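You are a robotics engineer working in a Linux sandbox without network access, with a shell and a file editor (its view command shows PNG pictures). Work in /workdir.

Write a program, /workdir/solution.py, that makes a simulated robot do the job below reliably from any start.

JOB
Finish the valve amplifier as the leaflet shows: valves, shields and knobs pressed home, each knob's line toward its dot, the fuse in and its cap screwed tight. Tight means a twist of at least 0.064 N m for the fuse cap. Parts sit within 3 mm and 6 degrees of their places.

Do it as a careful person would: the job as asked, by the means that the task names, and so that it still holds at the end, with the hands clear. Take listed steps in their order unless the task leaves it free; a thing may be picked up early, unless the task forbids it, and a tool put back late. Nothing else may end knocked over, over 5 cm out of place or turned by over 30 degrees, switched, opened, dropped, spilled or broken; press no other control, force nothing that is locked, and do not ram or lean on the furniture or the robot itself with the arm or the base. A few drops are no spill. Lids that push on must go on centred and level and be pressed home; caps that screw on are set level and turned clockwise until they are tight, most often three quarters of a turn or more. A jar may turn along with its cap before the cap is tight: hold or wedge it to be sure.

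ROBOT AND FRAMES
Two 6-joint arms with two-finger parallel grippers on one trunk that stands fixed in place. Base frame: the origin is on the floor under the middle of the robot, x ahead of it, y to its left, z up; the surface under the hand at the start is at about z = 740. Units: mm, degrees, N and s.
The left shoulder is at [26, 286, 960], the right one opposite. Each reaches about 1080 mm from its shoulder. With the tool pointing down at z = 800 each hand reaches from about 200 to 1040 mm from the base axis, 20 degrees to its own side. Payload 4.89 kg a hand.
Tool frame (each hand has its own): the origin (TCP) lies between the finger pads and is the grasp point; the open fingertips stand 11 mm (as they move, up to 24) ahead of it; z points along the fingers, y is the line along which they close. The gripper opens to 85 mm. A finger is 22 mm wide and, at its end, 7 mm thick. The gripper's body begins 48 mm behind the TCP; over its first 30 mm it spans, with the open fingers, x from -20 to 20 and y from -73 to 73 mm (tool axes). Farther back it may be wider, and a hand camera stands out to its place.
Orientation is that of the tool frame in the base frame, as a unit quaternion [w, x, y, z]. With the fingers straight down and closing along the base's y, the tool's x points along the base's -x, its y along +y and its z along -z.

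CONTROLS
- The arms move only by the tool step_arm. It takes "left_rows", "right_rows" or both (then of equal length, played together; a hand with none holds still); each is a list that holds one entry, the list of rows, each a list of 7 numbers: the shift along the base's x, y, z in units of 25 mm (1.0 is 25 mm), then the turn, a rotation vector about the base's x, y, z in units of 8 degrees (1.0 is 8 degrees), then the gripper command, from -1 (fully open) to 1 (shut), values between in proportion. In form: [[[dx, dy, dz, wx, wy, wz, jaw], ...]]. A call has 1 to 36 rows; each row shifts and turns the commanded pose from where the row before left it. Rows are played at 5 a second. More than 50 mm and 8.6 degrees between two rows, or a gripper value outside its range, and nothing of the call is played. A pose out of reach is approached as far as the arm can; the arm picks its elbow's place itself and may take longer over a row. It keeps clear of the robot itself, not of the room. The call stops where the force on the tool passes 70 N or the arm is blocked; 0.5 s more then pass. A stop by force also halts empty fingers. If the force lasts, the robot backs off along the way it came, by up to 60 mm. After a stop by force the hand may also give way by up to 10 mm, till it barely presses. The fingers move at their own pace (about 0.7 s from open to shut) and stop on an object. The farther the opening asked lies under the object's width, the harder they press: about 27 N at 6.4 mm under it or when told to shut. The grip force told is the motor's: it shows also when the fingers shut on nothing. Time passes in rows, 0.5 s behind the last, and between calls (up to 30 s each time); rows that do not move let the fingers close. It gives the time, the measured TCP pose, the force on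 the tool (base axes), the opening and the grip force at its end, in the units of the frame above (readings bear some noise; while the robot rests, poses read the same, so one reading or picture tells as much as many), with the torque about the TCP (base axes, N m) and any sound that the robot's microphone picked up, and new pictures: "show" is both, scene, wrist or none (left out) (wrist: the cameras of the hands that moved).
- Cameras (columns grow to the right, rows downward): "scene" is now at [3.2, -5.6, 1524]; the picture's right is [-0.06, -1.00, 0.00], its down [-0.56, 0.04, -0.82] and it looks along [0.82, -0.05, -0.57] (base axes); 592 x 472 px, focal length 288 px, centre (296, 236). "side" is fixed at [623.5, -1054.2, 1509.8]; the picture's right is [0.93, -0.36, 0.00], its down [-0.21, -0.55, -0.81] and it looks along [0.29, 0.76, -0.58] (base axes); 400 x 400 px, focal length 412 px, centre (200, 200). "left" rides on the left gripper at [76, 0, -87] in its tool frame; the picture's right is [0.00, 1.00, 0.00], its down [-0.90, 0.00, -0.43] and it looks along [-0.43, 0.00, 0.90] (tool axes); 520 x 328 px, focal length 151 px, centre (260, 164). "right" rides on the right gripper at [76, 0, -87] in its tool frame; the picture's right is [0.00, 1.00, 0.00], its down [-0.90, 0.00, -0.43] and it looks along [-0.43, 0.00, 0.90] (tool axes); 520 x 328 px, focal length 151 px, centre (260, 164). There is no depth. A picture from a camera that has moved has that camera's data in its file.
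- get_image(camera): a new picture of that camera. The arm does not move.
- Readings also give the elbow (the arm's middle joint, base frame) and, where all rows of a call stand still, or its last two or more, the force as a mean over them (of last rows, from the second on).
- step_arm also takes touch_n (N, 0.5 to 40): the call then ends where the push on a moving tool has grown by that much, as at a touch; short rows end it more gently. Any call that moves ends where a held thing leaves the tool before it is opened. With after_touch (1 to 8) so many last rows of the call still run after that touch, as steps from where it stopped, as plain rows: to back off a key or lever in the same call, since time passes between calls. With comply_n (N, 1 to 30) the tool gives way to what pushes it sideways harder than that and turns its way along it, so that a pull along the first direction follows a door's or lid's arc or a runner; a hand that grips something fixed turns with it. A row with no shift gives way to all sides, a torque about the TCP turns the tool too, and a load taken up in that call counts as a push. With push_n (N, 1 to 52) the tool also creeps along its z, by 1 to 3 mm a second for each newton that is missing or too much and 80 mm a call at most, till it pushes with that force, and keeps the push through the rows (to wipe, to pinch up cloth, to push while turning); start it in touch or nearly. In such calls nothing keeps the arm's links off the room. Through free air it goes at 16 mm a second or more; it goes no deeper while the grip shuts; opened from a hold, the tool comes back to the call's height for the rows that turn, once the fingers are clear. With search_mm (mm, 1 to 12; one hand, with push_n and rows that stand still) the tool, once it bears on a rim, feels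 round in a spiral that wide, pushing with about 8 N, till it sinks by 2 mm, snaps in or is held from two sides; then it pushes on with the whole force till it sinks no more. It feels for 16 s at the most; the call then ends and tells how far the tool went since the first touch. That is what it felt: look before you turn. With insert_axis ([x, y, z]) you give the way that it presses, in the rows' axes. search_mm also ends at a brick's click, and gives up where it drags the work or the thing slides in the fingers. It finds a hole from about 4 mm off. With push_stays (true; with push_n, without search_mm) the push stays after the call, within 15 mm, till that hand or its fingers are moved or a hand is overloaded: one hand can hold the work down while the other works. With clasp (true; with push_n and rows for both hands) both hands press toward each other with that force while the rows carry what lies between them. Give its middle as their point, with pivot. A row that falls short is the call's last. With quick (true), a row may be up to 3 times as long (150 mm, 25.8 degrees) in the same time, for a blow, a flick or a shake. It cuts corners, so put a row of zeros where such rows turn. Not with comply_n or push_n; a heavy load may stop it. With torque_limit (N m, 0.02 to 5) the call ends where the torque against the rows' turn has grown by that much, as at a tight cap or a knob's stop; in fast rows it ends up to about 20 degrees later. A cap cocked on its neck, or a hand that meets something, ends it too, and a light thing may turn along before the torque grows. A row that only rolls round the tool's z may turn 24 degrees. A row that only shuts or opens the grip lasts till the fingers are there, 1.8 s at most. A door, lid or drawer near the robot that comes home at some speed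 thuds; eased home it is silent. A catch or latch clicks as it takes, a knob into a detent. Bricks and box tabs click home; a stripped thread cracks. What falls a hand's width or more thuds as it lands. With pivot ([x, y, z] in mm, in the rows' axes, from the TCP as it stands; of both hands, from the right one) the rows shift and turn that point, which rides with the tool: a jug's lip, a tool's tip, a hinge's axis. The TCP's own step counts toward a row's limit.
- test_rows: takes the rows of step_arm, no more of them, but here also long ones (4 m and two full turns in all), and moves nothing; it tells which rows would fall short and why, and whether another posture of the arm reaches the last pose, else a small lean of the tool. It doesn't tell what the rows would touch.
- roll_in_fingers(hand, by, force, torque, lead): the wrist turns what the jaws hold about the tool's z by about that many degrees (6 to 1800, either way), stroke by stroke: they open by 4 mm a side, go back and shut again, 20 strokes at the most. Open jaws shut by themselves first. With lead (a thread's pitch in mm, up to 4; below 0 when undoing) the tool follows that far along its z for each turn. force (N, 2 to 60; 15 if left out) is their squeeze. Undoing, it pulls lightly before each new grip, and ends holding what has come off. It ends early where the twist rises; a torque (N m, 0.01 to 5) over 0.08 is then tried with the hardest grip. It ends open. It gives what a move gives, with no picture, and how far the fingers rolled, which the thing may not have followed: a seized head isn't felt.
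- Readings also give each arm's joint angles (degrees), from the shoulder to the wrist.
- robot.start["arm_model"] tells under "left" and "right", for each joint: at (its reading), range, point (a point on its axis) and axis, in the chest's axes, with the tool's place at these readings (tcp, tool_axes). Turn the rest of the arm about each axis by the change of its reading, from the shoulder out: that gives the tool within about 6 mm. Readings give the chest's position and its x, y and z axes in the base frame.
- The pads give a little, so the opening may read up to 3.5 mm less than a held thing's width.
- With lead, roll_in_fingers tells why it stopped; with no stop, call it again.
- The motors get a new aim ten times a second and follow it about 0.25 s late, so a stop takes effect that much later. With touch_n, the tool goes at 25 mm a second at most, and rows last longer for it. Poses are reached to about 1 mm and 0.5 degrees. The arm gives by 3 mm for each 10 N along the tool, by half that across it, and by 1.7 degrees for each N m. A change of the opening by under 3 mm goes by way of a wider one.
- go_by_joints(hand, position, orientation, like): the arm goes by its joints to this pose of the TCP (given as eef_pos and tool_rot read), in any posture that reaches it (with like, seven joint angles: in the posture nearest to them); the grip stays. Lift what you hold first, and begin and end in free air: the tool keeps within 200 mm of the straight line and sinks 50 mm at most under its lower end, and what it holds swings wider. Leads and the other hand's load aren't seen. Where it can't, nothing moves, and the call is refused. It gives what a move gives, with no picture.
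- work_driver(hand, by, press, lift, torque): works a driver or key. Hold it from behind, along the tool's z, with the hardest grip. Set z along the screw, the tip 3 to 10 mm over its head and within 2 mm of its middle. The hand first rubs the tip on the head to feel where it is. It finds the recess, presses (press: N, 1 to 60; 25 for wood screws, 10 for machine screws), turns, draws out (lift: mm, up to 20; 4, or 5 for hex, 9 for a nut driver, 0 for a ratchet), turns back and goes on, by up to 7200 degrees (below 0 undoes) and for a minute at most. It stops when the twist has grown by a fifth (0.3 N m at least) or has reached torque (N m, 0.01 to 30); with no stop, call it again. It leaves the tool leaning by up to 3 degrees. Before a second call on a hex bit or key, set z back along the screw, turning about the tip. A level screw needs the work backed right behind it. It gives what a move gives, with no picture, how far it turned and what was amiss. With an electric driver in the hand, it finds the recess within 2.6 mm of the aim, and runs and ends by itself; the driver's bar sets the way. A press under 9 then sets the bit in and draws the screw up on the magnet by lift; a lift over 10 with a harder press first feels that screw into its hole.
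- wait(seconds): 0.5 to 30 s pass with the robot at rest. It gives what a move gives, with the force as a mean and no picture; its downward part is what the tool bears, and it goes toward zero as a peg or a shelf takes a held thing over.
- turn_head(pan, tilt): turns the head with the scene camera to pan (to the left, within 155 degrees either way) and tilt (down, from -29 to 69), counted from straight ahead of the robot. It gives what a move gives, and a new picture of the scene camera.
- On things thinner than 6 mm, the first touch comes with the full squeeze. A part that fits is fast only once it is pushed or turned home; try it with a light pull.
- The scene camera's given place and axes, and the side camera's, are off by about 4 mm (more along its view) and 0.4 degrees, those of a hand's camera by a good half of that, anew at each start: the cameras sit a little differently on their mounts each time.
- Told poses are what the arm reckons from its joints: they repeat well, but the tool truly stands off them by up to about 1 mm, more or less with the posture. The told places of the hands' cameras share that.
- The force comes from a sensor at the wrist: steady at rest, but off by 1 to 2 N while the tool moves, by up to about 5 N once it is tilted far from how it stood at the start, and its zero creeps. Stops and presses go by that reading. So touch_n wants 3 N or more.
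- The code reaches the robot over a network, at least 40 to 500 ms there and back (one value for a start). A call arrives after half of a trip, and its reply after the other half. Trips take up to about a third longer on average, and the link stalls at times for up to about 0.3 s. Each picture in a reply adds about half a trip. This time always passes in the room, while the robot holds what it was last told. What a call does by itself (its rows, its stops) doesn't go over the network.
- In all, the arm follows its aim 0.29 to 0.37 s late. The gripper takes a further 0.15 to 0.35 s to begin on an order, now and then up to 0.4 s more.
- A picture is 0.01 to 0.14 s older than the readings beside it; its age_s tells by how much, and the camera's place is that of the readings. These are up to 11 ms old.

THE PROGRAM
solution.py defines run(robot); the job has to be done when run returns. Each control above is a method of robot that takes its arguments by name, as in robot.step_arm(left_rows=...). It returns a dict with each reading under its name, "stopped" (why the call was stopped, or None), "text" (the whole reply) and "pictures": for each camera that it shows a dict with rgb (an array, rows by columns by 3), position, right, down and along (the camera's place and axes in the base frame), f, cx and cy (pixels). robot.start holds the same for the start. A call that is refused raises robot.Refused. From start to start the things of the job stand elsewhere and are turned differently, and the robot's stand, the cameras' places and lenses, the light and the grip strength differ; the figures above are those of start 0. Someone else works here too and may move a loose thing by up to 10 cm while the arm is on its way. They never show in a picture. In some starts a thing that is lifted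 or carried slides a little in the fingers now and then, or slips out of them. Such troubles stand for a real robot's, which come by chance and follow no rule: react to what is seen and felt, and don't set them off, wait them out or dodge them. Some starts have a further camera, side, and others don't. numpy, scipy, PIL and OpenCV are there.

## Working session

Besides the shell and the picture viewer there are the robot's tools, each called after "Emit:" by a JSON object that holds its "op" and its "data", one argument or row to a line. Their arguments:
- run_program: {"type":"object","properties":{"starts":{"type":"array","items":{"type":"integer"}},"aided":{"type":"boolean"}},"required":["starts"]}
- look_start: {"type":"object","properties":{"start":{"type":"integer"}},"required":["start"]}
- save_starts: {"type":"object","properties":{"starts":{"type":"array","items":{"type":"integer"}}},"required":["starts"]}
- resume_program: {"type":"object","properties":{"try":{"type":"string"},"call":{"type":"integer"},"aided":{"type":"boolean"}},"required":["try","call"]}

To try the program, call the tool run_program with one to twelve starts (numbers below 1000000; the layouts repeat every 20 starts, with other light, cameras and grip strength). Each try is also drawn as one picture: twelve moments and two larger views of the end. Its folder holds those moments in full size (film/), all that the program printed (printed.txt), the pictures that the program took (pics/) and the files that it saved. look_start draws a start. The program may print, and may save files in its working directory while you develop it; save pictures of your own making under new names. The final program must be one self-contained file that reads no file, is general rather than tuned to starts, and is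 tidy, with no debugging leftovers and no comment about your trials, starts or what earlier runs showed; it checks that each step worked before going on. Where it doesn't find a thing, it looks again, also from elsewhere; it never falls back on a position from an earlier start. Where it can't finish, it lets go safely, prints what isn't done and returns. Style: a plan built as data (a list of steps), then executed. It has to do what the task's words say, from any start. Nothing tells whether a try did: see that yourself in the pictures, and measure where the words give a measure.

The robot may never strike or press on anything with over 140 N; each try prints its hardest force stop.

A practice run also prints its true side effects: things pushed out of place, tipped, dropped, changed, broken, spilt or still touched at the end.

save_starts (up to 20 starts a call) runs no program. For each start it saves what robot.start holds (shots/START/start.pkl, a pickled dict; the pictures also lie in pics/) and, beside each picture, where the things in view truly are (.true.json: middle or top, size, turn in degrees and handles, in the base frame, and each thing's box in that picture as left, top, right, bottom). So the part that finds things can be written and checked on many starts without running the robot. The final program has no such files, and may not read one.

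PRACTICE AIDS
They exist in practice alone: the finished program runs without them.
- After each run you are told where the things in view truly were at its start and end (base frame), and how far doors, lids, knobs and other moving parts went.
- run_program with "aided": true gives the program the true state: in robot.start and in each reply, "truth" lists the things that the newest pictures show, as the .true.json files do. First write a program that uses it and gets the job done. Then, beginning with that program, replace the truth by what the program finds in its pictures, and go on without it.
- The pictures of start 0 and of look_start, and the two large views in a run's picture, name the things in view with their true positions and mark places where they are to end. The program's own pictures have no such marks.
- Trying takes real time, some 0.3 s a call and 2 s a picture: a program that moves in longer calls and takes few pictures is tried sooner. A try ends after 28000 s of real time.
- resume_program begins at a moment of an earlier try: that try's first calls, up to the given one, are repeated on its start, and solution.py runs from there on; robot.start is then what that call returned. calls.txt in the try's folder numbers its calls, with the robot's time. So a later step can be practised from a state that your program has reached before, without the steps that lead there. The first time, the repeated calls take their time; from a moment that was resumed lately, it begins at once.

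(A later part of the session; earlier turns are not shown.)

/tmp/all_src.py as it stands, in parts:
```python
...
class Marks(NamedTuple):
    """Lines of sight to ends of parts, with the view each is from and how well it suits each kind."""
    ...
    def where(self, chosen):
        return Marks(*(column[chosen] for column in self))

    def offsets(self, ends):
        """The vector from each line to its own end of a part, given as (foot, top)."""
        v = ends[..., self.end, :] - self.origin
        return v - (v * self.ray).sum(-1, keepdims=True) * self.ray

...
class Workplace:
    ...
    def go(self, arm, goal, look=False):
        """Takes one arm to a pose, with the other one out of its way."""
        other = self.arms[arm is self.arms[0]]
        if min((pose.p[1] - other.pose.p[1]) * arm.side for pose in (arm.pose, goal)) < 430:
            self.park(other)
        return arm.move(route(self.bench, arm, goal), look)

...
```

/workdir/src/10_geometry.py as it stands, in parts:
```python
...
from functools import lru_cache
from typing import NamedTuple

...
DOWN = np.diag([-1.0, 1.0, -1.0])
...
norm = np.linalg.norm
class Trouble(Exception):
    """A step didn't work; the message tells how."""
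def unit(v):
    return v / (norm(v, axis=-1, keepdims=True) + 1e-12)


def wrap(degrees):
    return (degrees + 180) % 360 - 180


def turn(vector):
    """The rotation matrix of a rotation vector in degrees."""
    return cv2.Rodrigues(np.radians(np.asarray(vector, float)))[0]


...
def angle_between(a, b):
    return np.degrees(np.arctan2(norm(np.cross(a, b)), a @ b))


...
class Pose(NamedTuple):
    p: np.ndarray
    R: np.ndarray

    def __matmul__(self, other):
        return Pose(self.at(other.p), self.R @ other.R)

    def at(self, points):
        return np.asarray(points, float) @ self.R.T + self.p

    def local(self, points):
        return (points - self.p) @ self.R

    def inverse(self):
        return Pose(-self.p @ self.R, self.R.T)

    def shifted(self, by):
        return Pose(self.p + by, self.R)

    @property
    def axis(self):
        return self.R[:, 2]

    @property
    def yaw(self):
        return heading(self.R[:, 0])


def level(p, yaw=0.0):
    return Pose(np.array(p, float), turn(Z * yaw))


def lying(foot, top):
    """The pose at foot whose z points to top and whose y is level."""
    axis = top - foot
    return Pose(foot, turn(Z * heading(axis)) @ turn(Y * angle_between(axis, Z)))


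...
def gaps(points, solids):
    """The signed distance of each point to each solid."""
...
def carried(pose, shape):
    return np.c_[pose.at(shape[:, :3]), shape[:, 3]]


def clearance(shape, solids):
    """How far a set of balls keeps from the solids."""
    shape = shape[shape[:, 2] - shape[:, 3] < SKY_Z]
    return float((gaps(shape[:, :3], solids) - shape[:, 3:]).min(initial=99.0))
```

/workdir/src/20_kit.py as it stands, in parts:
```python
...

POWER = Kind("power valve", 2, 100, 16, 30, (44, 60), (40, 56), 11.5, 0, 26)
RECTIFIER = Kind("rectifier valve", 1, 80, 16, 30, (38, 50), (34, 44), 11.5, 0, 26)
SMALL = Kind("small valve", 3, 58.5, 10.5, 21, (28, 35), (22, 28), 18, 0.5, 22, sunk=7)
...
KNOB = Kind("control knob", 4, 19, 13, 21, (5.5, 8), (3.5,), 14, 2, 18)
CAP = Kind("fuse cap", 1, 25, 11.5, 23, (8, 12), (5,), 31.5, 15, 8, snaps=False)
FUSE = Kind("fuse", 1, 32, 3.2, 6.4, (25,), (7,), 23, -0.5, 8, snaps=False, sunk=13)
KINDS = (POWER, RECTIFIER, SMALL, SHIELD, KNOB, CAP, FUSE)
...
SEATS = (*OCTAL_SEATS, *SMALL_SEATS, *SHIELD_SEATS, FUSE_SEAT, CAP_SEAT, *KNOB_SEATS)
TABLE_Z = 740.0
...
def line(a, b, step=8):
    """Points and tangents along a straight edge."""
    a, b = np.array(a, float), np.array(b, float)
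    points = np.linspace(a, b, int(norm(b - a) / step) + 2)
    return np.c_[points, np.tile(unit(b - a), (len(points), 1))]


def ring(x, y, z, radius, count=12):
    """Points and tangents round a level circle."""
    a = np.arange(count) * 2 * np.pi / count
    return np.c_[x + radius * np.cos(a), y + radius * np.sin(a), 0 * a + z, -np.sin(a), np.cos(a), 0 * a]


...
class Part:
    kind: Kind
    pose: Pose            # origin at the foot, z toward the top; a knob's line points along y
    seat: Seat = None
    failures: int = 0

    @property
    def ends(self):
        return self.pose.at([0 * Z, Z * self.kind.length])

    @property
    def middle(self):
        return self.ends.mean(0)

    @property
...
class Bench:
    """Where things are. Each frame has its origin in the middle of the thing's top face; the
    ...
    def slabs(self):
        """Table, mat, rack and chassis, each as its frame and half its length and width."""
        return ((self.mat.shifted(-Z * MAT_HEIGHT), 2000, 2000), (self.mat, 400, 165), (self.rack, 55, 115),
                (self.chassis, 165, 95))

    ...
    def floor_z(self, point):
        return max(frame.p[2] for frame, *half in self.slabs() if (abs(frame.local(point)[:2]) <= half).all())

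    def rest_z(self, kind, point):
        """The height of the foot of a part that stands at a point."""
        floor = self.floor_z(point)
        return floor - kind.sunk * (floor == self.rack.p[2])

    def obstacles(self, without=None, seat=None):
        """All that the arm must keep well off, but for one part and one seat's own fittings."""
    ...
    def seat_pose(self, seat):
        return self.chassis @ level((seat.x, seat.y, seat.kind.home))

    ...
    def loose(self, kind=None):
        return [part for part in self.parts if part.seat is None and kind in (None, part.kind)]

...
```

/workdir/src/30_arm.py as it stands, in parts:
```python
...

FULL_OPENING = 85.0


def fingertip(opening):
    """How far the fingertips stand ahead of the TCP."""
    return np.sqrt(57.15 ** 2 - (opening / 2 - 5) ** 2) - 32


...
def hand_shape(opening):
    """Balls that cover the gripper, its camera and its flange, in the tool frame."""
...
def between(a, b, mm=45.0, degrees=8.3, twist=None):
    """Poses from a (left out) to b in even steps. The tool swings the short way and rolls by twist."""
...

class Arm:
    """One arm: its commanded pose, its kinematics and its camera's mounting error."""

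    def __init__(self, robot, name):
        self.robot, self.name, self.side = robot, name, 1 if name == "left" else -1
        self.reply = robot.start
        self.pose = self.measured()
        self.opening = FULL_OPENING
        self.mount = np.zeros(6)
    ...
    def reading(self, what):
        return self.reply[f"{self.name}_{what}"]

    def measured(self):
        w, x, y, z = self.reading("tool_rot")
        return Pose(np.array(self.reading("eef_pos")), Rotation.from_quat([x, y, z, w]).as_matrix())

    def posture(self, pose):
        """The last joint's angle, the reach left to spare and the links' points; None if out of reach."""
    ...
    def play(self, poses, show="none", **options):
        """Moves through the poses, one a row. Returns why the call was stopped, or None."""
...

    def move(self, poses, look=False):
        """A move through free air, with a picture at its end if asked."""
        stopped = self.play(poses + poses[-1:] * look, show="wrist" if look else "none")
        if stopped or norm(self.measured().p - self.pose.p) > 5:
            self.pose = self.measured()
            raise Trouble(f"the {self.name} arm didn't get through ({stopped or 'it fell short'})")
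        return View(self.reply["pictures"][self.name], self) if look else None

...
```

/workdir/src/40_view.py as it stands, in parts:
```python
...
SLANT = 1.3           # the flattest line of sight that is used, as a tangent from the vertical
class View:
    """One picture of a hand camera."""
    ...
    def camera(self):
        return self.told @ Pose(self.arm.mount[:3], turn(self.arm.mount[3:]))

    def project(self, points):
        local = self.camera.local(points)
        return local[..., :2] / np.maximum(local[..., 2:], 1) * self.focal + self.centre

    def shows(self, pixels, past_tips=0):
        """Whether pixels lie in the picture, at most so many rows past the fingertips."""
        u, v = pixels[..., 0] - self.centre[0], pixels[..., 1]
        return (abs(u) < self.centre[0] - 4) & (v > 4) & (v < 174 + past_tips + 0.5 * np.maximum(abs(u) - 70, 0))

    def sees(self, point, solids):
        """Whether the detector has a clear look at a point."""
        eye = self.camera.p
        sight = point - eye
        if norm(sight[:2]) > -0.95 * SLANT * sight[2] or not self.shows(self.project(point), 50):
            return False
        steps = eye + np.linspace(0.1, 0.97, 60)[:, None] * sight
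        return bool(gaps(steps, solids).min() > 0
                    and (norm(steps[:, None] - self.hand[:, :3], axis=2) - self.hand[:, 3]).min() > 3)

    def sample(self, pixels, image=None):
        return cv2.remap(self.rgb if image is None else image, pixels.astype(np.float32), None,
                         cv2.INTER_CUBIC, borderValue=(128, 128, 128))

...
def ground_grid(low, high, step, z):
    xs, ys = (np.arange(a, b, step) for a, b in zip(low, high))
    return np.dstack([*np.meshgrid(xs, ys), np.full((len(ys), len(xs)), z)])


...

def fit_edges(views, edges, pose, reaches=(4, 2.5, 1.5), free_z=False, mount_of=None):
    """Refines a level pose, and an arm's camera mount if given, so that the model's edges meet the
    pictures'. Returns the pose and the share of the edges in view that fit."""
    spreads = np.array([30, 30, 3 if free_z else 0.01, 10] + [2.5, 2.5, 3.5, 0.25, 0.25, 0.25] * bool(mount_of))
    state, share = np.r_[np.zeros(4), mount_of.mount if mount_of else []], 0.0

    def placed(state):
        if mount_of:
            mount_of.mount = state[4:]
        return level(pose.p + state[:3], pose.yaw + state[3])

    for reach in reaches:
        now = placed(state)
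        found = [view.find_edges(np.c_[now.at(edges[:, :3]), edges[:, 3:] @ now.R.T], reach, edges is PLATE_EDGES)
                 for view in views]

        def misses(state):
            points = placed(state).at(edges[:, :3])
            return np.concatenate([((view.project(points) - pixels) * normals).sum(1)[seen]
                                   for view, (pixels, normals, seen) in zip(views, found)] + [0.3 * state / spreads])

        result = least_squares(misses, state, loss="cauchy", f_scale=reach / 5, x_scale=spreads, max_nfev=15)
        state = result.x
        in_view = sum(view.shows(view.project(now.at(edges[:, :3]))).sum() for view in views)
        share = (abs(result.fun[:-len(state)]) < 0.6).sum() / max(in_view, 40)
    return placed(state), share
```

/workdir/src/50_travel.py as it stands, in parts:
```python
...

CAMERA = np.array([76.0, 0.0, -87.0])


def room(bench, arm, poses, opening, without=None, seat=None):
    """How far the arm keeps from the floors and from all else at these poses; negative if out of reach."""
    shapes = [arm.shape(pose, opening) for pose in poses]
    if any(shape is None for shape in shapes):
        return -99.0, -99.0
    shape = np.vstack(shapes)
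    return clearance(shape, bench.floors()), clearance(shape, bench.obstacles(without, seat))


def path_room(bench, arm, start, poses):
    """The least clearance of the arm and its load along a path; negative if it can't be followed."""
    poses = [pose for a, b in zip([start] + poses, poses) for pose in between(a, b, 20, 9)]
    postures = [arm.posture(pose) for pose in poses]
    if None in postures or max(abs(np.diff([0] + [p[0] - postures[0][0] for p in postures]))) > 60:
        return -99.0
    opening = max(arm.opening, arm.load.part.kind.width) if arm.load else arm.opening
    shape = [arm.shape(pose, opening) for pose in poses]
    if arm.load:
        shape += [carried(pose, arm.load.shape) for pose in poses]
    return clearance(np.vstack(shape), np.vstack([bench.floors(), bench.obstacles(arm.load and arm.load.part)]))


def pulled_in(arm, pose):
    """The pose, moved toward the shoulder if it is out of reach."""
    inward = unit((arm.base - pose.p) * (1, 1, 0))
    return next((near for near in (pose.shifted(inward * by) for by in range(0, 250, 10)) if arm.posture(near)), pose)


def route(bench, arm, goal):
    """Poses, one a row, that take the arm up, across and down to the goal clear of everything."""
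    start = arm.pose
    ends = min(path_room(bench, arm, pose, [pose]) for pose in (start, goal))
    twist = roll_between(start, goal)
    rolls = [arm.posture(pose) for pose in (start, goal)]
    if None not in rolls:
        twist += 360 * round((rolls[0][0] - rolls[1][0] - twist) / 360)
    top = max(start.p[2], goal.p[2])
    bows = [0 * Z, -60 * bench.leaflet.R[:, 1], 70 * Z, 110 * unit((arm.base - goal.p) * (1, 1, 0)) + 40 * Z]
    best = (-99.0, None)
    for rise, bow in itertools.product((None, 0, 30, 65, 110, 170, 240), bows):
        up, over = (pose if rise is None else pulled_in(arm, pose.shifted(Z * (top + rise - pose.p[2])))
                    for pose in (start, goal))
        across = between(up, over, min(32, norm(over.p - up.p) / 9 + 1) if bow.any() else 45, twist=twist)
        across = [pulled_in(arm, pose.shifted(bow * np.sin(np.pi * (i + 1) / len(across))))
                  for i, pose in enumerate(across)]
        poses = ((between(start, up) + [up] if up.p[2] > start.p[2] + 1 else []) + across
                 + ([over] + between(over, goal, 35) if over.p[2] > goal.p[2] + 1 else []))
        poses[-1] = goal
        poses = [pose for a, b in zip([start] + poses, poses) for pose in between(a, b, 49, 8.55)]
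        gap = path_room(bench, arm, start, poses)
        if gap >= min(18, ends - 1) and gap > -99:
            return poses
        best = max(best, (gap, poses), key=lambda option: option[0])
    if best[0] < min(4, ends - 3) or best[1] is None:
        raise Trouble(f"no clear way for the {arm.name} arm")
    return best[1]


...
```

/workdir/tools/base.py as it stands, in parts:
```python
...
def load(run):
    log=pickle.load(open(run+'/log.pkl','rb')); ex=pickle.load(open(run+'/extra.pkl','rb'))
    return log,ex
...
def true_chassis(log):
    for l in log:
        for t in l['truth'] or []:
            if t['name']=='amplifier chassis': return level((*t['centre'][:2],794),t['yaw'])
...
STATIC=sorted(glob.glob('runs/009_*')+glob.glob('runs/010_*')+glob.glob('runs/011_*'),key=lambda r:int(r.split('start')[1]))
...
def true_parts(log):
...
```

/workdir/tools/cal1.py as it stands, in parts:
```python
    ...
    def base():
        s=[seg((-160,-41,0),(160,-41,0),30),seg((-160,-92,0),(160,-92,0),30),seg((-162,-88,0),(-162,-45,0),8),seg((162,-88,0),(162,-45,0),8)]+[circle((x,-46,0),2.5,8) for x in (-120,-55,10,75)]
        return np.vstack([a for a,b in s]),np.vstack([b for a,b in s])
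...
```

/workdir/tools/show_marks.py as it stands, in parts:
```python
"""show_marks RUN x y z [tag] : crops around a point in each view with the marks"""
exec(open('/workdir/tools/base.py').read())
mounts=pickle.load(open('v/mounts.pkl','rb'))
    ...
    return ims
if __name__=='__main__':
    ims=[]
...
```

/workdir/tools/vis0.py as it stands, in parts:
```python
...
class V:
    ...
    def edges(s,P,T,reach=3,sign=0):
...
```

View /workdir/v/a.png

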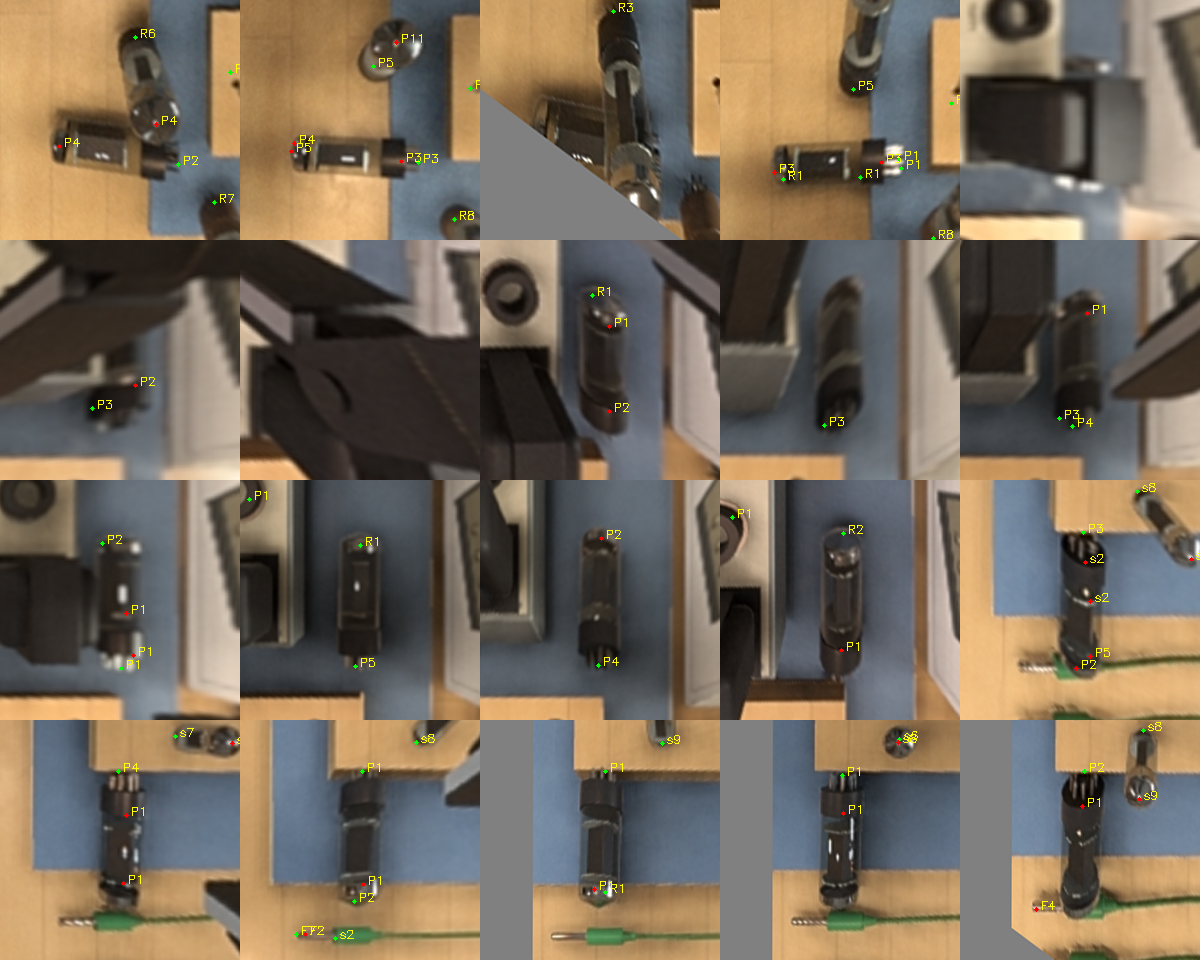

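```bash
cd /workdir && python3 - <<'E'
def sub(p,a,b):
    s=open(p).read(); assert s.count(a)==1,(p,a,s.count(a)); open(p,'w').write(s.replace(a,b))
# ---- geometry / kit
sub('src/10_geometry.py','''.min(initial=99.0))
''','''.min(initial=99.0))


''')
sub('src/10_geometry.py','from typing import NamedTuple','from typing import Callable, NamedTuple')
sub('src/20_kit.py','''    seat: Seat = None
    failures: int = 0
''','''    seat: Seat = None
    failures: int = 0
    trust: float = 1.0    # how well the pictures showed it, from 0 to 1
''')
sub('src/20_kit.py','(44, 60), (40, 56)','(62, 72), (40, 56)')
sub('src/20_kit.py','(38, 50), (34, 44)','(44, 54), (34, 44)')
sub('src/20_kit.py','''    @property
    def shape(self):''','''    @property
    def rests(self):
        """The two places along its axis on which it lies, and its radius there."""
        return np.array([0.12, 0.88]) * self.length, np.array([self.radius, self.width / 2])

    @property
    def shape(self):''')
# ---- arm
s=open('src/30_arm.py').read()
s=s[:s.index('    def move(self')]+'''    def view(self):
        return View(self.reply["pictures"][self.name], self)

    def move(self, poses, look=False):
        """A move through free air, with a picture at its end if asked."""
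        stopped = self.play(poses + poses[-1:], show="wrist" if look else "none")
        self.check_load()
        if stopped or norm(self.measured().p - self.pose.p) > 5:
            self.pose = self.measured()
            raise Trouble(f"the {self.name} arm didn't get through ({stopped or 'it fell short'})")
        return self.view() if look else None

    def rise_to(self, z, look=False):
        return self.move(between(self.pose, self.pose.shifted(Z * max(z - self.pose.p[2], 0)), 22), look)

    def lower_to(self, goal, slow=6.0):
        """Goes down to a pose, the last mm slowly, and stops at a touch. Returns the height left."""
        near = goal.shifted(Z * np.clip(self.pose.p[2] - goal.p[2], 0, slow))
        poses = between(self.pose, near, 4) + between(near, goal, 1.5) + [goal]
        if self.play(poses, touch_n=TOUCH_N) is None:
            return 0.0
        return self.pose.p[2] - goal.p[2]

    def set_opening(self, opening):
        """Sets the fingers and waits till they rest. Returns the opening that they reached."""
        self.opening = opening
        for _ in range(4):
            before = self.reading("opening")
            self.play([self.pose] * 2)
            if abs(self.reading("opening") - opening) < 1.5 or (
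                    abs(self.reading("opening") - before) < 0.3 and self.reading("finger_force") > 5):
                break
        return self.reading("opening")

    def holds(self, kind):
        return kind.width - 3.6 < self.reading("opening") < 2 * kind.radius + 2

    def check_load(self):
        if self.load and self.reading("opening") < self.load.part.kind.width / 2:
            raise Trouble(f"the {self.load.part.kind.name} slipped out of the fingers")

    def heard(self, sound):
        return any(line.startswith("heard") and sound in line for line in self.reply["text"].splitlines())


'''
s=s.replace('FULL_OPENING = 85.0\n','FULL_OPENING = 85.0\nTOUCH_N = 4.0\n')
s=s.replace('class Arm:','''class Load(NamedTuple):
    """A held part and the tool's pose in its frame."""
    part: Part
    grip: Pose

    @property
    def shape(self):
        return carried(self.grip.inverse(), self.part.kind.shape)


class Arm:''')
open('src/30_arm.py','w').write(s)
# ---- view
s=open('src/40_view.py').read()
a=s.index('    def sees('); b=s.index('    def sample(')
s=s[:a]+'''    def open_to(self, points, solids):
        """Whether no solid stands between the camera and each point."""
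        eye = self.camera.p
        steps = eye + np.linspace(0.15, 0.97, 40)[:, None, None] * (points - eye)
        return gaps(steps, solids).min((0, 2), initial=1) > 0

    def sees(self, point, solids):
        """Whether the detector has a clear look at a point."""
        eye = self.camera.p
        sight = point - eye
        if norm(sight[:2]) > -0.95 * SLANT * sight[2] or not self.shows(self.project(point), 50):
            return False
        steps = eye + np.linspace(0.1, 0.97, 60)[:, None, None] * sight
        return bool(self.open_to(point[None], solids)[0]
                    and (norm(steps - self.hand[:, :3], axis=2) - self.hand[:, 3]).min() > 3)

'''+s[b:]
s=s.replace('reaches=(4, 2.5, 1.5), free_z=False, mount_of=None):','reaches=(4, 2.5, 1.5), mount_of=None, solids=()):')
s=s.replace('3 if free_z else 0.01','3 if mount_of else 0.01')
s=s.replace('''    def placed(state):''','''    unhidden = [view.open_to(pose.at(edges[:, :3]), solids) for view in views]

    def placed(state):''').replace('''else []], 0.0

    unhidden''','''else []], 0.0
    unhidden''')
s=s.replace('''.sum(1)[seen]
                                   for view, (pixels, normals, seen) in zip(views, found)] + [0.3 * state / spreads])''','''.sum(1)[seen & free]
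                                   for view, (pixels, normals, seen), free in zip(views, found, unhidden)]
                                  + [0.3 * state / spreads])''')
s=s.replace('''in_view = sum(view.shows(view.project(now.at(edges[:, :3]))).sum() for view in views)''','''in_view = sum(view.shows(view.project(now.at(edges[free, :3]))).sum() for view, free in zip(views, unhidden))''')
s=s.replace('max(in_view, 40)','max(in_view, 25)')
open('src/40_view.py','w').write(s)
# ---- travel
sub('src/50_travel.py','CAMERA = np.array([76.0, 0.0, -87.0])','CAMERA = np.array([76.0, 0.0, -87.0])\nCROSSING_Z = 868.0    # over the tallest part that may stand on the mat')
s=open('src/50_travel.py').read()
a=s.index('def room('); b=s.index('def path_room(')
s=s[:a]+s[b:]
s=s.replace('''    top = max(start.p[2], goal.p[2])
''','''    shape = np.vstack([hand_shape(round(arm.opening))] + ([arm.load.shape] if arm.load else []))
    lowest = [max(pose.p[2], (CROSSING_Z - (shape[:, :3] @ pose.R[2] - shape[:, 3]).min())
                  * (norm((goal.p - start.p)[:2]) > 50)) for pose in (start, goal)]
''')
s=s.replace('''        up, over = (pose if rise is None else pulled_in(arm, pose.shifted(Z * (top + rise - pose.p[2])))
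                    for pose in (start, goal))
''','''        up, over = (pulled_in(arm, pose.shifted(Z * ((z if rise is None else max(lowest) + rise) - pose.p[2])))
                    for pose, z in zip((start, goal), lowest))
''')
open('src/50_travel.py','w').write(s)
E
cat > src/48_parts.py <<'E'
# ------------------------------------------------------------------- parts from several views


def crossings(marks):
    """The points where lines of sight from different views meet."""
    i, j = np.nonzero(marks.view[:, None] < marks.view)
    normal = np.cross(marks.ray[i], marks.ray[j])
    sine, apart = norm(normal, axis=1), marks.origin[j] - marks.origin[i]
    along = (np.cross(apart, marks.ray[j]) * normal).sum(1) / (sine ** 2 + 1e-9)
    points = marks.origin[i] + along[:, None] * marks.ray[i]
    points = points[(sine > 0.15) & (abs((apart * unit(normal)).sum(1)) < 4) & (abs(points[:, 2] - TABLE_Z - 80) < 95)]
    return points[np.unique(points // 3, axis=0, return_index=True)[1]]


def guesses(bench, kind, marks):
    """Pairs (foot, top) where parts of a kind might be: known, standing, lying or leaning."""
    def at_height(marks, z):
        return marks.origin + marks.ray * ((z - marks.origin[:, 2]) / marks.ray[:, 2])[:, None]

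    def pairs(feet, tops):
        fitting = abs(norm(feet[:, None] - tops, axis=2) - kind.length) < 3 + 0.08 * kind.length
        return [(feet[i], tops[j]) for i, j in np.argwhere(fitting)]

    marks = marks.where(marks.scores[:, KINDS.index(kind)] > 0.12)
    feet, tops = marks.where(marks.end == 0), marks.where(marks.end == 1)
    found = [part.ends for part in bench.loose(kind)] + pairs(crossings(feet), crossings(tops))
    for floor in (frame.p[2] for frame, _, _ in bench.slabs()):
        for foot in {floor, floor - kind.sunk * (floor == bench.rack.p[2])}:
            found += [(top - Z * kind.length, top) for top in at_height(tops, foot + kind.length)
                      if bench.floor_z(top) == floor]
        found += [ends for ends in pairs(at_height(feet, floor + kind.radius), at_height(tops, floor + kind.width / 2))
                  if floor in map(bench.floor_z, ends)]
    return np.reshape(found, (-1, 2, 3))


def rest_gaps(bench, kind, ends):
    """How high a part's two resting places are over their floors."""
    along, radii = kind.rests
    axis = unit(ends[1] - ends[0])
    points = ends.mean(0) + np.outer(along - kind.length / 2, axis)
    return points[:, 2] - radii * norm(axis[:2]) - [bench.floor_z(point) for point in points]


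def plausibility(bench, kind, ends):
    """Parts mostly stand or lie on a floor, seldom lean, and don't float."""
    slope = abs(unit(ends[1] - ends[0])[2])
    lowest = rest_gaps(bench, kind, ends).min() - slope * kind.rests[0][0]
    return 1.0 if slope > 0.999 else (0.9 if slope < 0.3 else 0.7) * (1 if -kind.sunk - 6 < lowest < 9 else 0.5)


def fit_part(bench, kind, ends, marks):
    """The part that best meets the marks near two ends. One that stands is put upright on its floor."""
    def weighted(ends):
        support = marks.support(kind, ends, 3.5)
        near = marks.where(support > 0.02)
        return near, support[support > 0.02, None] * (200 / norm(near.origin - ends.mean(0), axis=1)[:, None]) ** 1.5

    def free(state, resting):
        now = state.reshape(2, 3)
        return np.r_[(near.offsets(now) * weight).ravel(), 2 * (norm(now[1] - now[0]) - kind.length),
                     0.05 * (now - ends).ravel(), 1.2 * rest_gaps(bench, kind, now)[resting] if any(resting) else []]

    def standing(xy):
        return np.r_[xy, floor] + [0 * Z, Z * kind.length]

    resting = [False, False]
    for _ in range(3):
        near, weight = weighted(ends)
        ends = least_squares(free, ends.ravel(), loss="soft_l1", f_scale=0.7, args=(resting,)).x.reshape(2, 3)
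        axis = unit(ends[1] - ends[0])
        resting = (rest_gaps(bench, kind, ends) < 4) & (abs(axis[2]) < 0.4)
    floor = min(bench.rest_z(kind, ends[0]), bench.floor_z(ends[0]), key=lambda z: abs(ends[1, 2] - kind.length - z))
    if angle_between(axis, Z) < 5 + 220 / kind.length and abs(ends[1, 2] - kind.length - floor) < 5:
        xy = least_squares(lambda xy: (near.offsets(standing(xy)) * weight * (1 + near.end[:, None])).ravel(),
                           ends[1, :2], loss="soft_l1", f_scale=0.7).x
        return Part(kind, level(standing(xy)[0]))
    return Part(kind, lying(*(ends.mean(0) + np.outer((-0.5, 0.5), axis * kind.length))))


def screens(bench, part):
    """The solids that may hide a part."""
    solids = bench.obstacles(part, part.seat)[1:]
    return solids[gaps(part.middle, solids) > 0]


def sightings(bench, part, views):
    """How many times an end of a part should show in the views."""
    solids, probes = screens(bench, part), part.pose.at([Z * min(12, part.kind.length / 2), Z * part.kind.length])
    return sum(view.sees(probe, solids) for view in views for probe in probes)


def all_marks(views):
    return Marks(*map(np.concatenate, zip(*(view.marks for view in views))))


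def evidence(part, views):
    return all_marks(views).support(part.kind, part.ends).sum()


def find_parts(bench, views):
    """The loose parts that the views show, the best supported first."""
    marks, fitted = all_marks(views), [part for part in bench.parts if part.seat]
    unused = np.ones(len(marks.end))
    for part in fitted:
        unused[norm(marks.offsets(part.ends), axis=1) < 5] = 0
    options = [(kind, ends) for kind in KINDS for ends in guesses(bench, kind, marks)]
    support = np.reshape([marks.support(kind, ends) * plausibility(bench, kind, ends) for kind, ends in options],
                         (len(options), len(unused)))
    parts = []
    while options and (totals := support @ unused).max() > 0.6:
        best = totals.argmax()
        part = fit_part(bench, *options[best], marks.where(unused > 0))
        support[[kind is part.kind and norm(ends - options[best][1]) < 5 for kind, ends in options]] = 0
        seen = marks.support(part.kind, part.ends) @ unused
        part.trust = min(seen / max(sightings(bench, part, views), 3), 1)
        if (part.trust > 0.2 and part.middle[2] > bench.floor_z(part.middle)
                and gaps(part.middle, [other.solid for other in parts + fitted]).min(initial=9) > 2):
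            parts.append(part)
            unused[norm(marks.offsets(part.ends), axis=1) < 6] = 0
    return parts


def line_yaw(bench, knob, views):
    """The yaw of an upright knob, from the dark line on its top."""
    yaws, sideways, outward = np.arange(0, 360.0), np.arange(-1.6, 1.7, 0.2), np.linspace(-3, 3, 9)
    along = np.c_[-np.sin(np.radians(yaws)), np.cos(np.radians(yaws)), 0 * yaws][:, None, None]
    points = knob.ends[1] + along * (5.2 + outward[:, None]) + np.cross(along, Z) * sideways[:, None, None]
    total, solids = np.zeros(len(yaws)), screens(bench, knob)
    for view in (view for view in views if view.sees(knob.ends[1], solids)):
        light = view.sample(view.project(points.reshape(len(yaws), -1, 3)), view.smooth).mean(2)
        dark = np.maximum(1 - light / np.percentile(light, 70), 0).reshape(points.shape[:3]).mean(2)
        total += (dark * np.exp(-0.5 * (sideways / 3.5) ** 2)).max(1) * (150 / norm(view.camera.p - knob.middle)) ** 2
    weight = np.maximum(total - 0.9 * total.max(), 0) * (abs(wrap(yaws - total.argmax())) < 30)
    return total.argmax() + weight @ wrap(yaws - total.argmax()) / (weight.sum() + 1e-9)


def update_parts(bench, views, target=None):
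    """Brings the list of loose parts up to date: all of them, or those around one part."""
    def inside(part):
        return centre is None or norm((part.middle - centre)[:2]) < 150

    centre, known, confirmed = target and target.middle, bench.loose(), []
    for part in filter(inside, find_parts(bench, views)):
        if part.kind is KNOB and part.upright:
            part.pose = level(part.pose.p, line_yaw(bench, part, views))
        old = next((old for old in known if old.kind is part.kind and norm(old.middle - part.middle) < 20), None)
        if old:
            known.remove(old)
            if target in (None, old) or evidence(old, views) < 0.5 * evidence(part, views):
                old.pose, old.trust = part.pose, part.trust
        confirmed.append(old or part)
    unseen = [part for part in known if part is not target
              and not (inside(part) and evidence(part, views) < 0.1 * (sightings(bench, part, views) - 2.5))
              and gaps(part.middle, [other.solid for other in confirmed]).min(initial=9) > 2]
    bench.parts = [part for part in bench.parts if part.seat] + confirmed + unseen


E
cat > src/60_grips.py <<'E'
# ------------------------------------------------------------------------------ choosing grips

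SLACK = 13.0          # how much wider than a part the fingers open
SPINS = range(0, 360, 15)


class Move(NamedTuple):
    """One carry: the tool's pose in the part's frame, and where the part goes."""
    cost: float
    arm: Arm
    part: Part
    grip: Pose
    goal: Pose
    seat: Seat = None


def spun(degrees):
    return level((0, 0, 0), degrees)


def open_for(kind):
    return max(kind.width + SLACK, 2 * kind.radius + 10)


def hold(kind, pitch, tip):
    """The tool's pose in a part's frame, leaning by pitch from its axis, the fingers down to height tip."""
    sine, cosine = abs(np.sin(np.radians(pitch))), np.cos(np.radians(pitch))
    if abs(pitch) <= 30:
        depth = min(12, (kind.length - tip) / 2)
    else:
        depth = (max(kind.width / 2 - 3, 1.5) - 11 * abs(cosine)) / sine
    R = turn(Y * pitch) @ DOWN
    return Pose(Z * (tip + 11 * sine + depth * cosine) + R[:, 2] * (depth - fingertip(kind.width)), R)


def holds(kind, pitches):
    """Holds at these pitches, with the camera on either side, and how awkward each is."""
    return [(hold(kind, pitch, tip), abs(pitch) / 12 + 0.4 * rank)
            for pitch in sorted({sign * pitch for pitch in pitches for sign in (1, -1)})
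            for rank, tip in enumerate(kind.tips if abs(pitch) <= 30 else kind.waists)]


def hover_over(part, pose):
    """The tool pose straight over a grip at which the fingers are clear of the part."""
    tips = pose.at(Z * fingertip(part.kind.width))[2] - 11 * abs(pose.R[2, 0])
    return pose.shifted(Z * max(part.summit + 18 - tips, 25))


class Scene:
    """The bench without one part, for trying grips on that part where it is or where it might go."""

    def __init__(self, bench, part, seat=None):
        self.kind, self.floors, self.obstacles = part.kind, bench.floors(), bench.obstacles(part, seat)

    def cost(self, arm, where, grip):
        """How awkward it is to come straight down to a grip on the part at a pose; inf if it can't be done."""
        pose, opening = where @ grip, round(open_for(self.kind))
        part = Part(self.kind, where)
        hover = hover_over(part, pose)
        if pose.axis[2] > -0.45 or pose.p[1] * arm.side < -300:
            return np.inf
        postures = [arm.posture(pose), arm.posture(hover)]
        if None in postures or min(posture[1] for posture in postures) < 4:
            return np.inf
        shape = arm.shape(pose, opening)
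        if min(clearance(shape, self.floors), clearance(shape, part.solid)) < 1.5:
            return np.inf
        gap = clearance(shape, self.obstacles)
        if gap > 3:
            rises = np.linspace(0, hover.p[2] - pose.p[2], 5)[1:]
            gap = min(gap, clearance(np.vstack([shape + (0, 0, rise, 0) for rise in rises]), self.obstacles))
        if gap < 3:
            return np.inf
        roll, spare = postures[1][:2]
        return (24 / min(gap, 20) + (roll / 110) ** 2 + (roll / 150) ** 8 + 20 / (spare + 10)
                + max(-pose.p[1] * arm.side, 0) / 250)

    def costs(self, arm, where, grip):
        """The cost for each workable spin of a grip round the part's axis. On a part that doesn't
        stand on an end the fingers close level."""
        spins = SPINS if abs(where.axis[2]) > 0.97 else (0, 180)
        costs = {spin: self.cost(arm, where @ spun(spin), grip) for spin in spins}
        return {spin: cost for spin, cost in costs.items() if cost < np.inf}


def cheapest(moves):
    return min(filter(None, moves), key=lambda move: move.cost, default=None)


def transfer(bench, arms, part, goals, pitches, seat=None):
    """The best single carry of a part to the first workable one of some poses; None if there is none."""
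    here, there, moves = Scene(bench, part), Scene(bench, part, seat), []
    picks = [(arm, grip, awkward, costs) for arm in arms for grip, awkward in holds(part.kind, pitches)
             if (costs := here.costs(arm, part.pose, grip))]
    for goal in goals if picks else ():
        for arm, grip, awkward, costs in picks:
            places = there.costs(arm, goal, grip)
            pairs = ([(spin, spin) for spin in costs if spin in places] if seat and seat.kind is KNOB
                     else itertools.product(costs, places))
            moves += [Move(awkward + costs[pick] + places[place] + part.failures * 3 - part.trust * 4, arm, part,
                           spun(pick) @ grip, goal @ spun(place - pick), seat) for pick, place in pairs]
        if moves:
            return cheapest(moves)
    return None


def seating(bench, arms, part, seat):
    """The best carry of an upright part to its seat, with the tool as little tilted as will do."""
    best = None
    for pitch in (0, 15, 30)[:{CAP: 1, FUSE: 2}.get(part.kind, 3) * part.upright]:
        best = cheapest([best, transfer(bench, arms, part, [bench.seat_pose(seat)], [pitch], seat)])
        if best and best.cost + part.trust * 4 - part.failures * 3 < 8:
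            break
    return best


def free_spots(bench, part, count=6):
    """Flat, open places on the mat or just in front of it, the handiest first."""
    solids, spots = bench.obstacles(part), []
    for point in bench.mat.at(ground_grid((-370, -250), (371, 100), 30, 0).reshape(-1, 3)):
        floors = {bench.floor_z(point + offset) for offset in ring(0, 0, 0, 35, 8)[:, :3]}
        point[2] = max(floors)
        room = gaps(point + Z * 5, solids).min()
        if len(floors) == 1 and room > 45:
            spots.append((norm(point[:2] - (600, part.middle[1] / 3)) - 3 * min(room, 110), point))
    chosen = []
    for _, point in sorted(spots, key=lambda spot: spot[0]):
        if len(chosen) < count and all(norm(point - other) > 70 for other in chosen):
            chosen.append(point)
    return chosen


def laid(kind, spot, direction):
    """The pose of a part that lies on a spot."""
    along, radii = kind.rests
    axis = turn(Z * direction) @ unit(np.array([along[1] - along[0], 0, radii[1] - radii[0]]))
    middle = spot + Z * radii.mean()
    return lying(middle - axis * kind.length / 2, middle + axis * kind.length / 2)


def standing_up(bench, arms, part, spots):
    """The best carry that stands a part on a free spot."""
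    for pitches in ([0, 15, 30], [45, 60]) if part.tilt < 50 else ([45, 52, 60],):
        if move := transfer(bench, arms, part, [level(spot) for spot in spots], pitches):
            return move
    return None


def laying_down(bench, arms, part, spots):
    """The best carry that lays a part on a free spot, in a direction from which it can be stood up."""
    def handy(pose):
        trial = Part(part.kind, pose)
        others = Bench(bench.chassis, bench.mat, bench.leaflet, bench.rack, [p for p in bench.parts if p is not part])
        return standing_up(others, arms, trial, spots[:2])

    poses = (laid(part.kind, spot, direction) for spot in spots[:3] for direction in (0, 180, 90, -90))
    return transfer(bench, arms, part, filter(handy, poses), [45, 60, 75, 90, 105, 120, 135])


def to_free_spot(bench, arms, part):
    spots = free_spots(bench, part)
    return standing_up(bench, arms, part, spots) or laying_down(bench, arms, part, spots)


def next_move(bench, arms, seat):
    """The next carry toward filling a seat: straight there, else to a free spot, else of a part in the way."""
    parts = sorted(bench.loose(seat.kind), key=lambda part: part.failures - part.trust)
    if not parts:
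        raise Trouble(f"no {seat.kind.name} was found")
    under = bench.seat_pose(seat).p
    strays = [part for part in bench.loose() if gaps(under + Z * 20, part.solid)[0] < 25]
    move = None if strays else cheapest(seating(bench, arms, part, seat) for part in parts)
    neighbours = sorted((other for other in bench.loose() if other not in parts),
                        key=lambda other: min(norm(other.middle - point) for point in (under, parts[0].middle)))
    for part in strays + parts + neighbours[:3]:
        move = move or to_free_spot(bench, arms, part)
    if move is None:
        raise Trouble(f"no {seat.kind.name} can be gripped")
    return move


def top_grip(bench, arms, part, twists=(0,)):
    """The best arm and grip for turning a fitted part through these twists."""
    scene = Scene(bench, part, part.seat)
    move = cheapest(Move(awkward + max(scene.cost(arm, part.pose @ spun(spin + twist), grip) for twist in twists),
                         arm, part, spun(spin) @ grip, part.pose)
                    for arm in arms for grip, awkward in holds(part.kind, [0]) for spin in SPINS)
    if move.cost == np.inf:
        raise Trouble(f"there is no room to grip the {part.seat.name}")
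    return move


E
cat > tools/ev_plan.py <<'E'
exec(open('/workdir/tools/base.py').read())
def world(run):
    log,ex=load(run); n=int(run.split('start')[1])%20
    start=pickle.load(open(f'shots/{n}/start.pkl','rb')); rob=types.SimpleNamespace(start=start)
    b=Bench(**{k:Pose(*v) for k,v in ex['bench'].items()}); b.chassis=true_chassis(log)
    for k,z in (('mat',749),('rack',766),('leaflet',740)): getattr(b,k).p[2]=z
    b.parts=true_parts([l for l in log if l['tag']=='scan'])
    return b,[Arm(rob,'left'),Arm(rob,'right')]
def pitch(m): return angle_between(-m.grip.axis,Z)
if __name__=='__main__':
  runs=STATIC[int(sys.argv[1])::2] if len(sys.argv)==2 else [r for r in STATIC if r[-2:] in sys.argv[2:]]
  for run in runs:
    b,arms=world(run); out=[]; t0=time.time(); tm=0
    for a in arms: a.pose=Pose(np.array([420,560.*a.side,1080]),DOWN)
    try:
        for seat in SEATS:
            for i in range(6):
                t1=time.time(); m=next_move(b,arms,seat); tm=max(tm,time.time()-t1); a=m.arm; p=m.part
                a.opening=open_for(p.kind); h=hover_over(p,p.pose@m.grip); r1=route(b,a,h); a.pose=h.shifted(Z*10); a.load=Load(p,m.grip); a.opening=0
                g=(m.goal@m.grip).shifted(Z*(p.kind.entry-p.kind.home+20 if m.seat else 25)); r2=route(b,a,g); gap=path_room(b,a,a.pose,r2)
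                p.pose=level(m.goal.p,m.goal.yaw*(p.kind is KNOB)) if m.goal.axis[2]>.999 else lying(m.goal.p,m.goal.at(Z*10)); p.seat=m.seat; a.load=None; a.opening=open_for(p.kind); a.pose=hover_over(p,m.goal@m.grip)
                out.append(f"{'' if m.seat else '>' if p.upright else '_'}{'PRsSKCF'[KINDS.index(p.kind)]}{a.name[0]}{pitch(m):.0f}:{m.cost+4:.0f}"+(f'(g{gap:.0f})' if gap<5 else ''))
                if m.seat: break
            else: raise Trouble('loop')
            if seat.kind is CAP: m=top_grip(b,arms,p,(-60,-30,0,30,60)); out.append(f'[{m.cost:.0f}]')
            if seat.kind is KNOB: top_grip(b,arms,p,(0,10))
    except Trouble as e: out.append('TROUBLE '+str(e))
    print(run[-2:],'%.0fs/%.0f'%(time.time()-t0,tm),' '.join(out),flush=True)
E
export OPENBLAS_NUM_THREADS=1; timeout 550 python3 tools/ev_plan.py 0 > /tmp/e0 2>&1 & timeout 550 python3 tools/ev_plan.py 1 > /tmp/e1 2>&1; wait; cat /tmp/e0 /tmp/e1
```

```text
20 6s/0 Pl0:3 Pr15:5 Rl15:6 sl0:3 sl0:3 sl0:4 Sr0:4 Sr0:4 Sr15:5 Fr0:4 Cr0:3 [4] Kr0:4 Kr0:4 Kr0:4 Kr0:4
22 5s/0 Pl0:3 Pl15:5 Rl0:3 sl0:3 sl0:3 sl0:3 Sl0:4 Sr0:5 Sr0:4 Fl0:3 Cr0:3 [5] Kl0:6 Kr0:5 Kr15:5 Kr0:5
24 6s/0 Pl15:4 >Pl45:11 Pl0:3 >Rl45:6 Rr0:4 sl0:3 sl0:3 sl0:3 Sl15:5 Sr15:5 >Sr45:6 Sr0:3 Fl0:3 Cr0:3 [4] Kr0:4 Kr0:5 Kr0:5 >Kr0:3 Kr0:3
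26 6s/1 Pr0:3 Pr0:3 Rr0:4 sr0:3 sr0:3 sr0:4 Sl0:3 Sl0:4 Sl0:3 Fl15:6 Cl0:3 [5] Kl0:4 Kl0:4 Kl15:5 Kl0:8
28 5s/0 Pl0:3 Pl0:3 Rr0:3 sl0:3 sl0:3 sl0:3 Sr0:3 Sr0:3 Sr0:4 Fl0:4 Cr0:3 [4] Kr0:4 Kr0:4 Kr0:4 Kr0:4
30 6s/1 Pl0:3 Pl0:3 Rl0:3 sl0:3 sl0:3 sl0:3 Sr0:3 Sr0:4 Sr0:3 Fl0:4 Cr0:3 [4] Kr0:4 Kr0:4 Kr0:4 Kr0:4
32 6s/0 Pl0:3 Pl0:4 Rl15:5 sl0:3 sl0:3 sl0:3 Sr0:4 Sr0:4 Sr0:4 Fl0:4 Cr0:3 [4] Kl0:4 Kr0:4 Kr0:4 TROUBLE no control knob can be gripped
34 5s/0 Pl0:3 Pl0:4 Rl0:3 sl0:3 sl0:3 sl0:3 Sl0:4 Sr0:4 Sr0:3 Fl0:3 Cr0:3 [4] Kr0:4 Kr0:4 Kr0:4 Kr0:5
36 6s/1 Pl0:3 >Pl45:6 Pr0:3 Rl0:4 sl0:3 sl0:3 sl0:3 Sr0:3 Sr0:4 Sr0:4 Fl0:3 Cr0:3 [4] Kr0:4 Kr0:4 >Kr45:6 Kr0:3 >Kr45:6 Kr0:4
38 7s/1 >Pl60:9 Pl0:3 >sl0:3 >sl0:3 >Sr0:3 >sl0:2 >Fl0:3 >Kr0:3 TROUBLE loop
21 7s/0 Pl0:3 _Pl75:13 >Pl52:7 Pl0:3 Rl0:3 sl0:3 sl0:3 sl0:3 Sl0:4 Sr0:4 Sr0:4 Fl0:3 Cr0:3 [4] Kl0:4 Kr0:4 Kl0:6 Kl0:7
23 6s/1 >Kr0:3 >sl0:3 >Kr0:3 >Rl0:3 >sl0:3 >Cr0:3 TROUBLE loop
25 6s/0 Pl0:3 Pl0:3 Rl0:3 sl0:3 sl0:3 sl0:3 Sl0:3 Sr0:4 Sr0:3 Fl0:3 Cr0:3 [4] Kl0:4 Kr0:4 Kr0:5 Kr0:5
27 6s/0 Pl0:3 Pl0:3 Rl0:4 sl0:3 sl0:3 sl0:3 Sl0:4 Sr0:5 Sr15:5 Fl0:3 Cr0:4 [5] Kr0:5 Kr0:5 Kr0:5 Kr0:4
29 6s/0 Pl0:3 Pl0:3 Rl0:4 sl0:3 sl0:3 sl0:3 Sr15:6 Sr0:5 >Sr45:7 Sr0:3 Fl0:3 Cr0:3 [5] Kr0:5 Kr0:5 Kr0:6 Kl0:7
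31 6s/0 Pl0:3 Pl0:3 Rl0:3 sl0:3 sl0:3 sl0:3 Sr0:3 Sr0:4 >Sr45:6 Sr0:3 Fl0:3 Cr0:4 [4] Kr0:4 Kr0:4 Kr0:5 _Kr135:20 >Kr52:7 Kr0:3
33 6s/1 Pl0:3 Pl0:4 Rl0:3 sl0:3 sl0:3 sl0:3 Sr0:4 Sr0:4 _Sr90:11 >Sl52:7 Sr0:3 Fl0:3 Cr0:3 [4] Kl0:4 Kr0:4 Kr0:4 Kr0:4
35 7s/1 Pl0:3 Pl0:3 Rl0:3 sl0:3 sl0:3 sl0:3 Sl0:4 Sr0:4 >Sr45:6 Sr0:3 Fl0:3 Cr0:3 [4] Kr0:5 Kr0:5 Kr0:5 Kl15:7
37 6s/0 Pl0:3 Pl0:3 Rl0:3 sl0:3 sl0:3 sl0:3 Sr0:5 Sr0:4 >Sr45:7 Sr0:3 Fl0:3 Cr0:3 [4] Kl0:4 Kr0:4 Kr0:5 Kl0:6
39 6s/0 Pl0:3 >Pl45:6 Pl0:3 Rl0:3 sl0:3 sl0:3 sl0:3 Sl0:4 Sr0:4 _Sr105:12 >Sr45:7 Sr0:3 Fl0:3 Cr0:3 [4] Kl0:3 Kr0:4 Kr0:5 TROUBLE no control knob can be gripped
```

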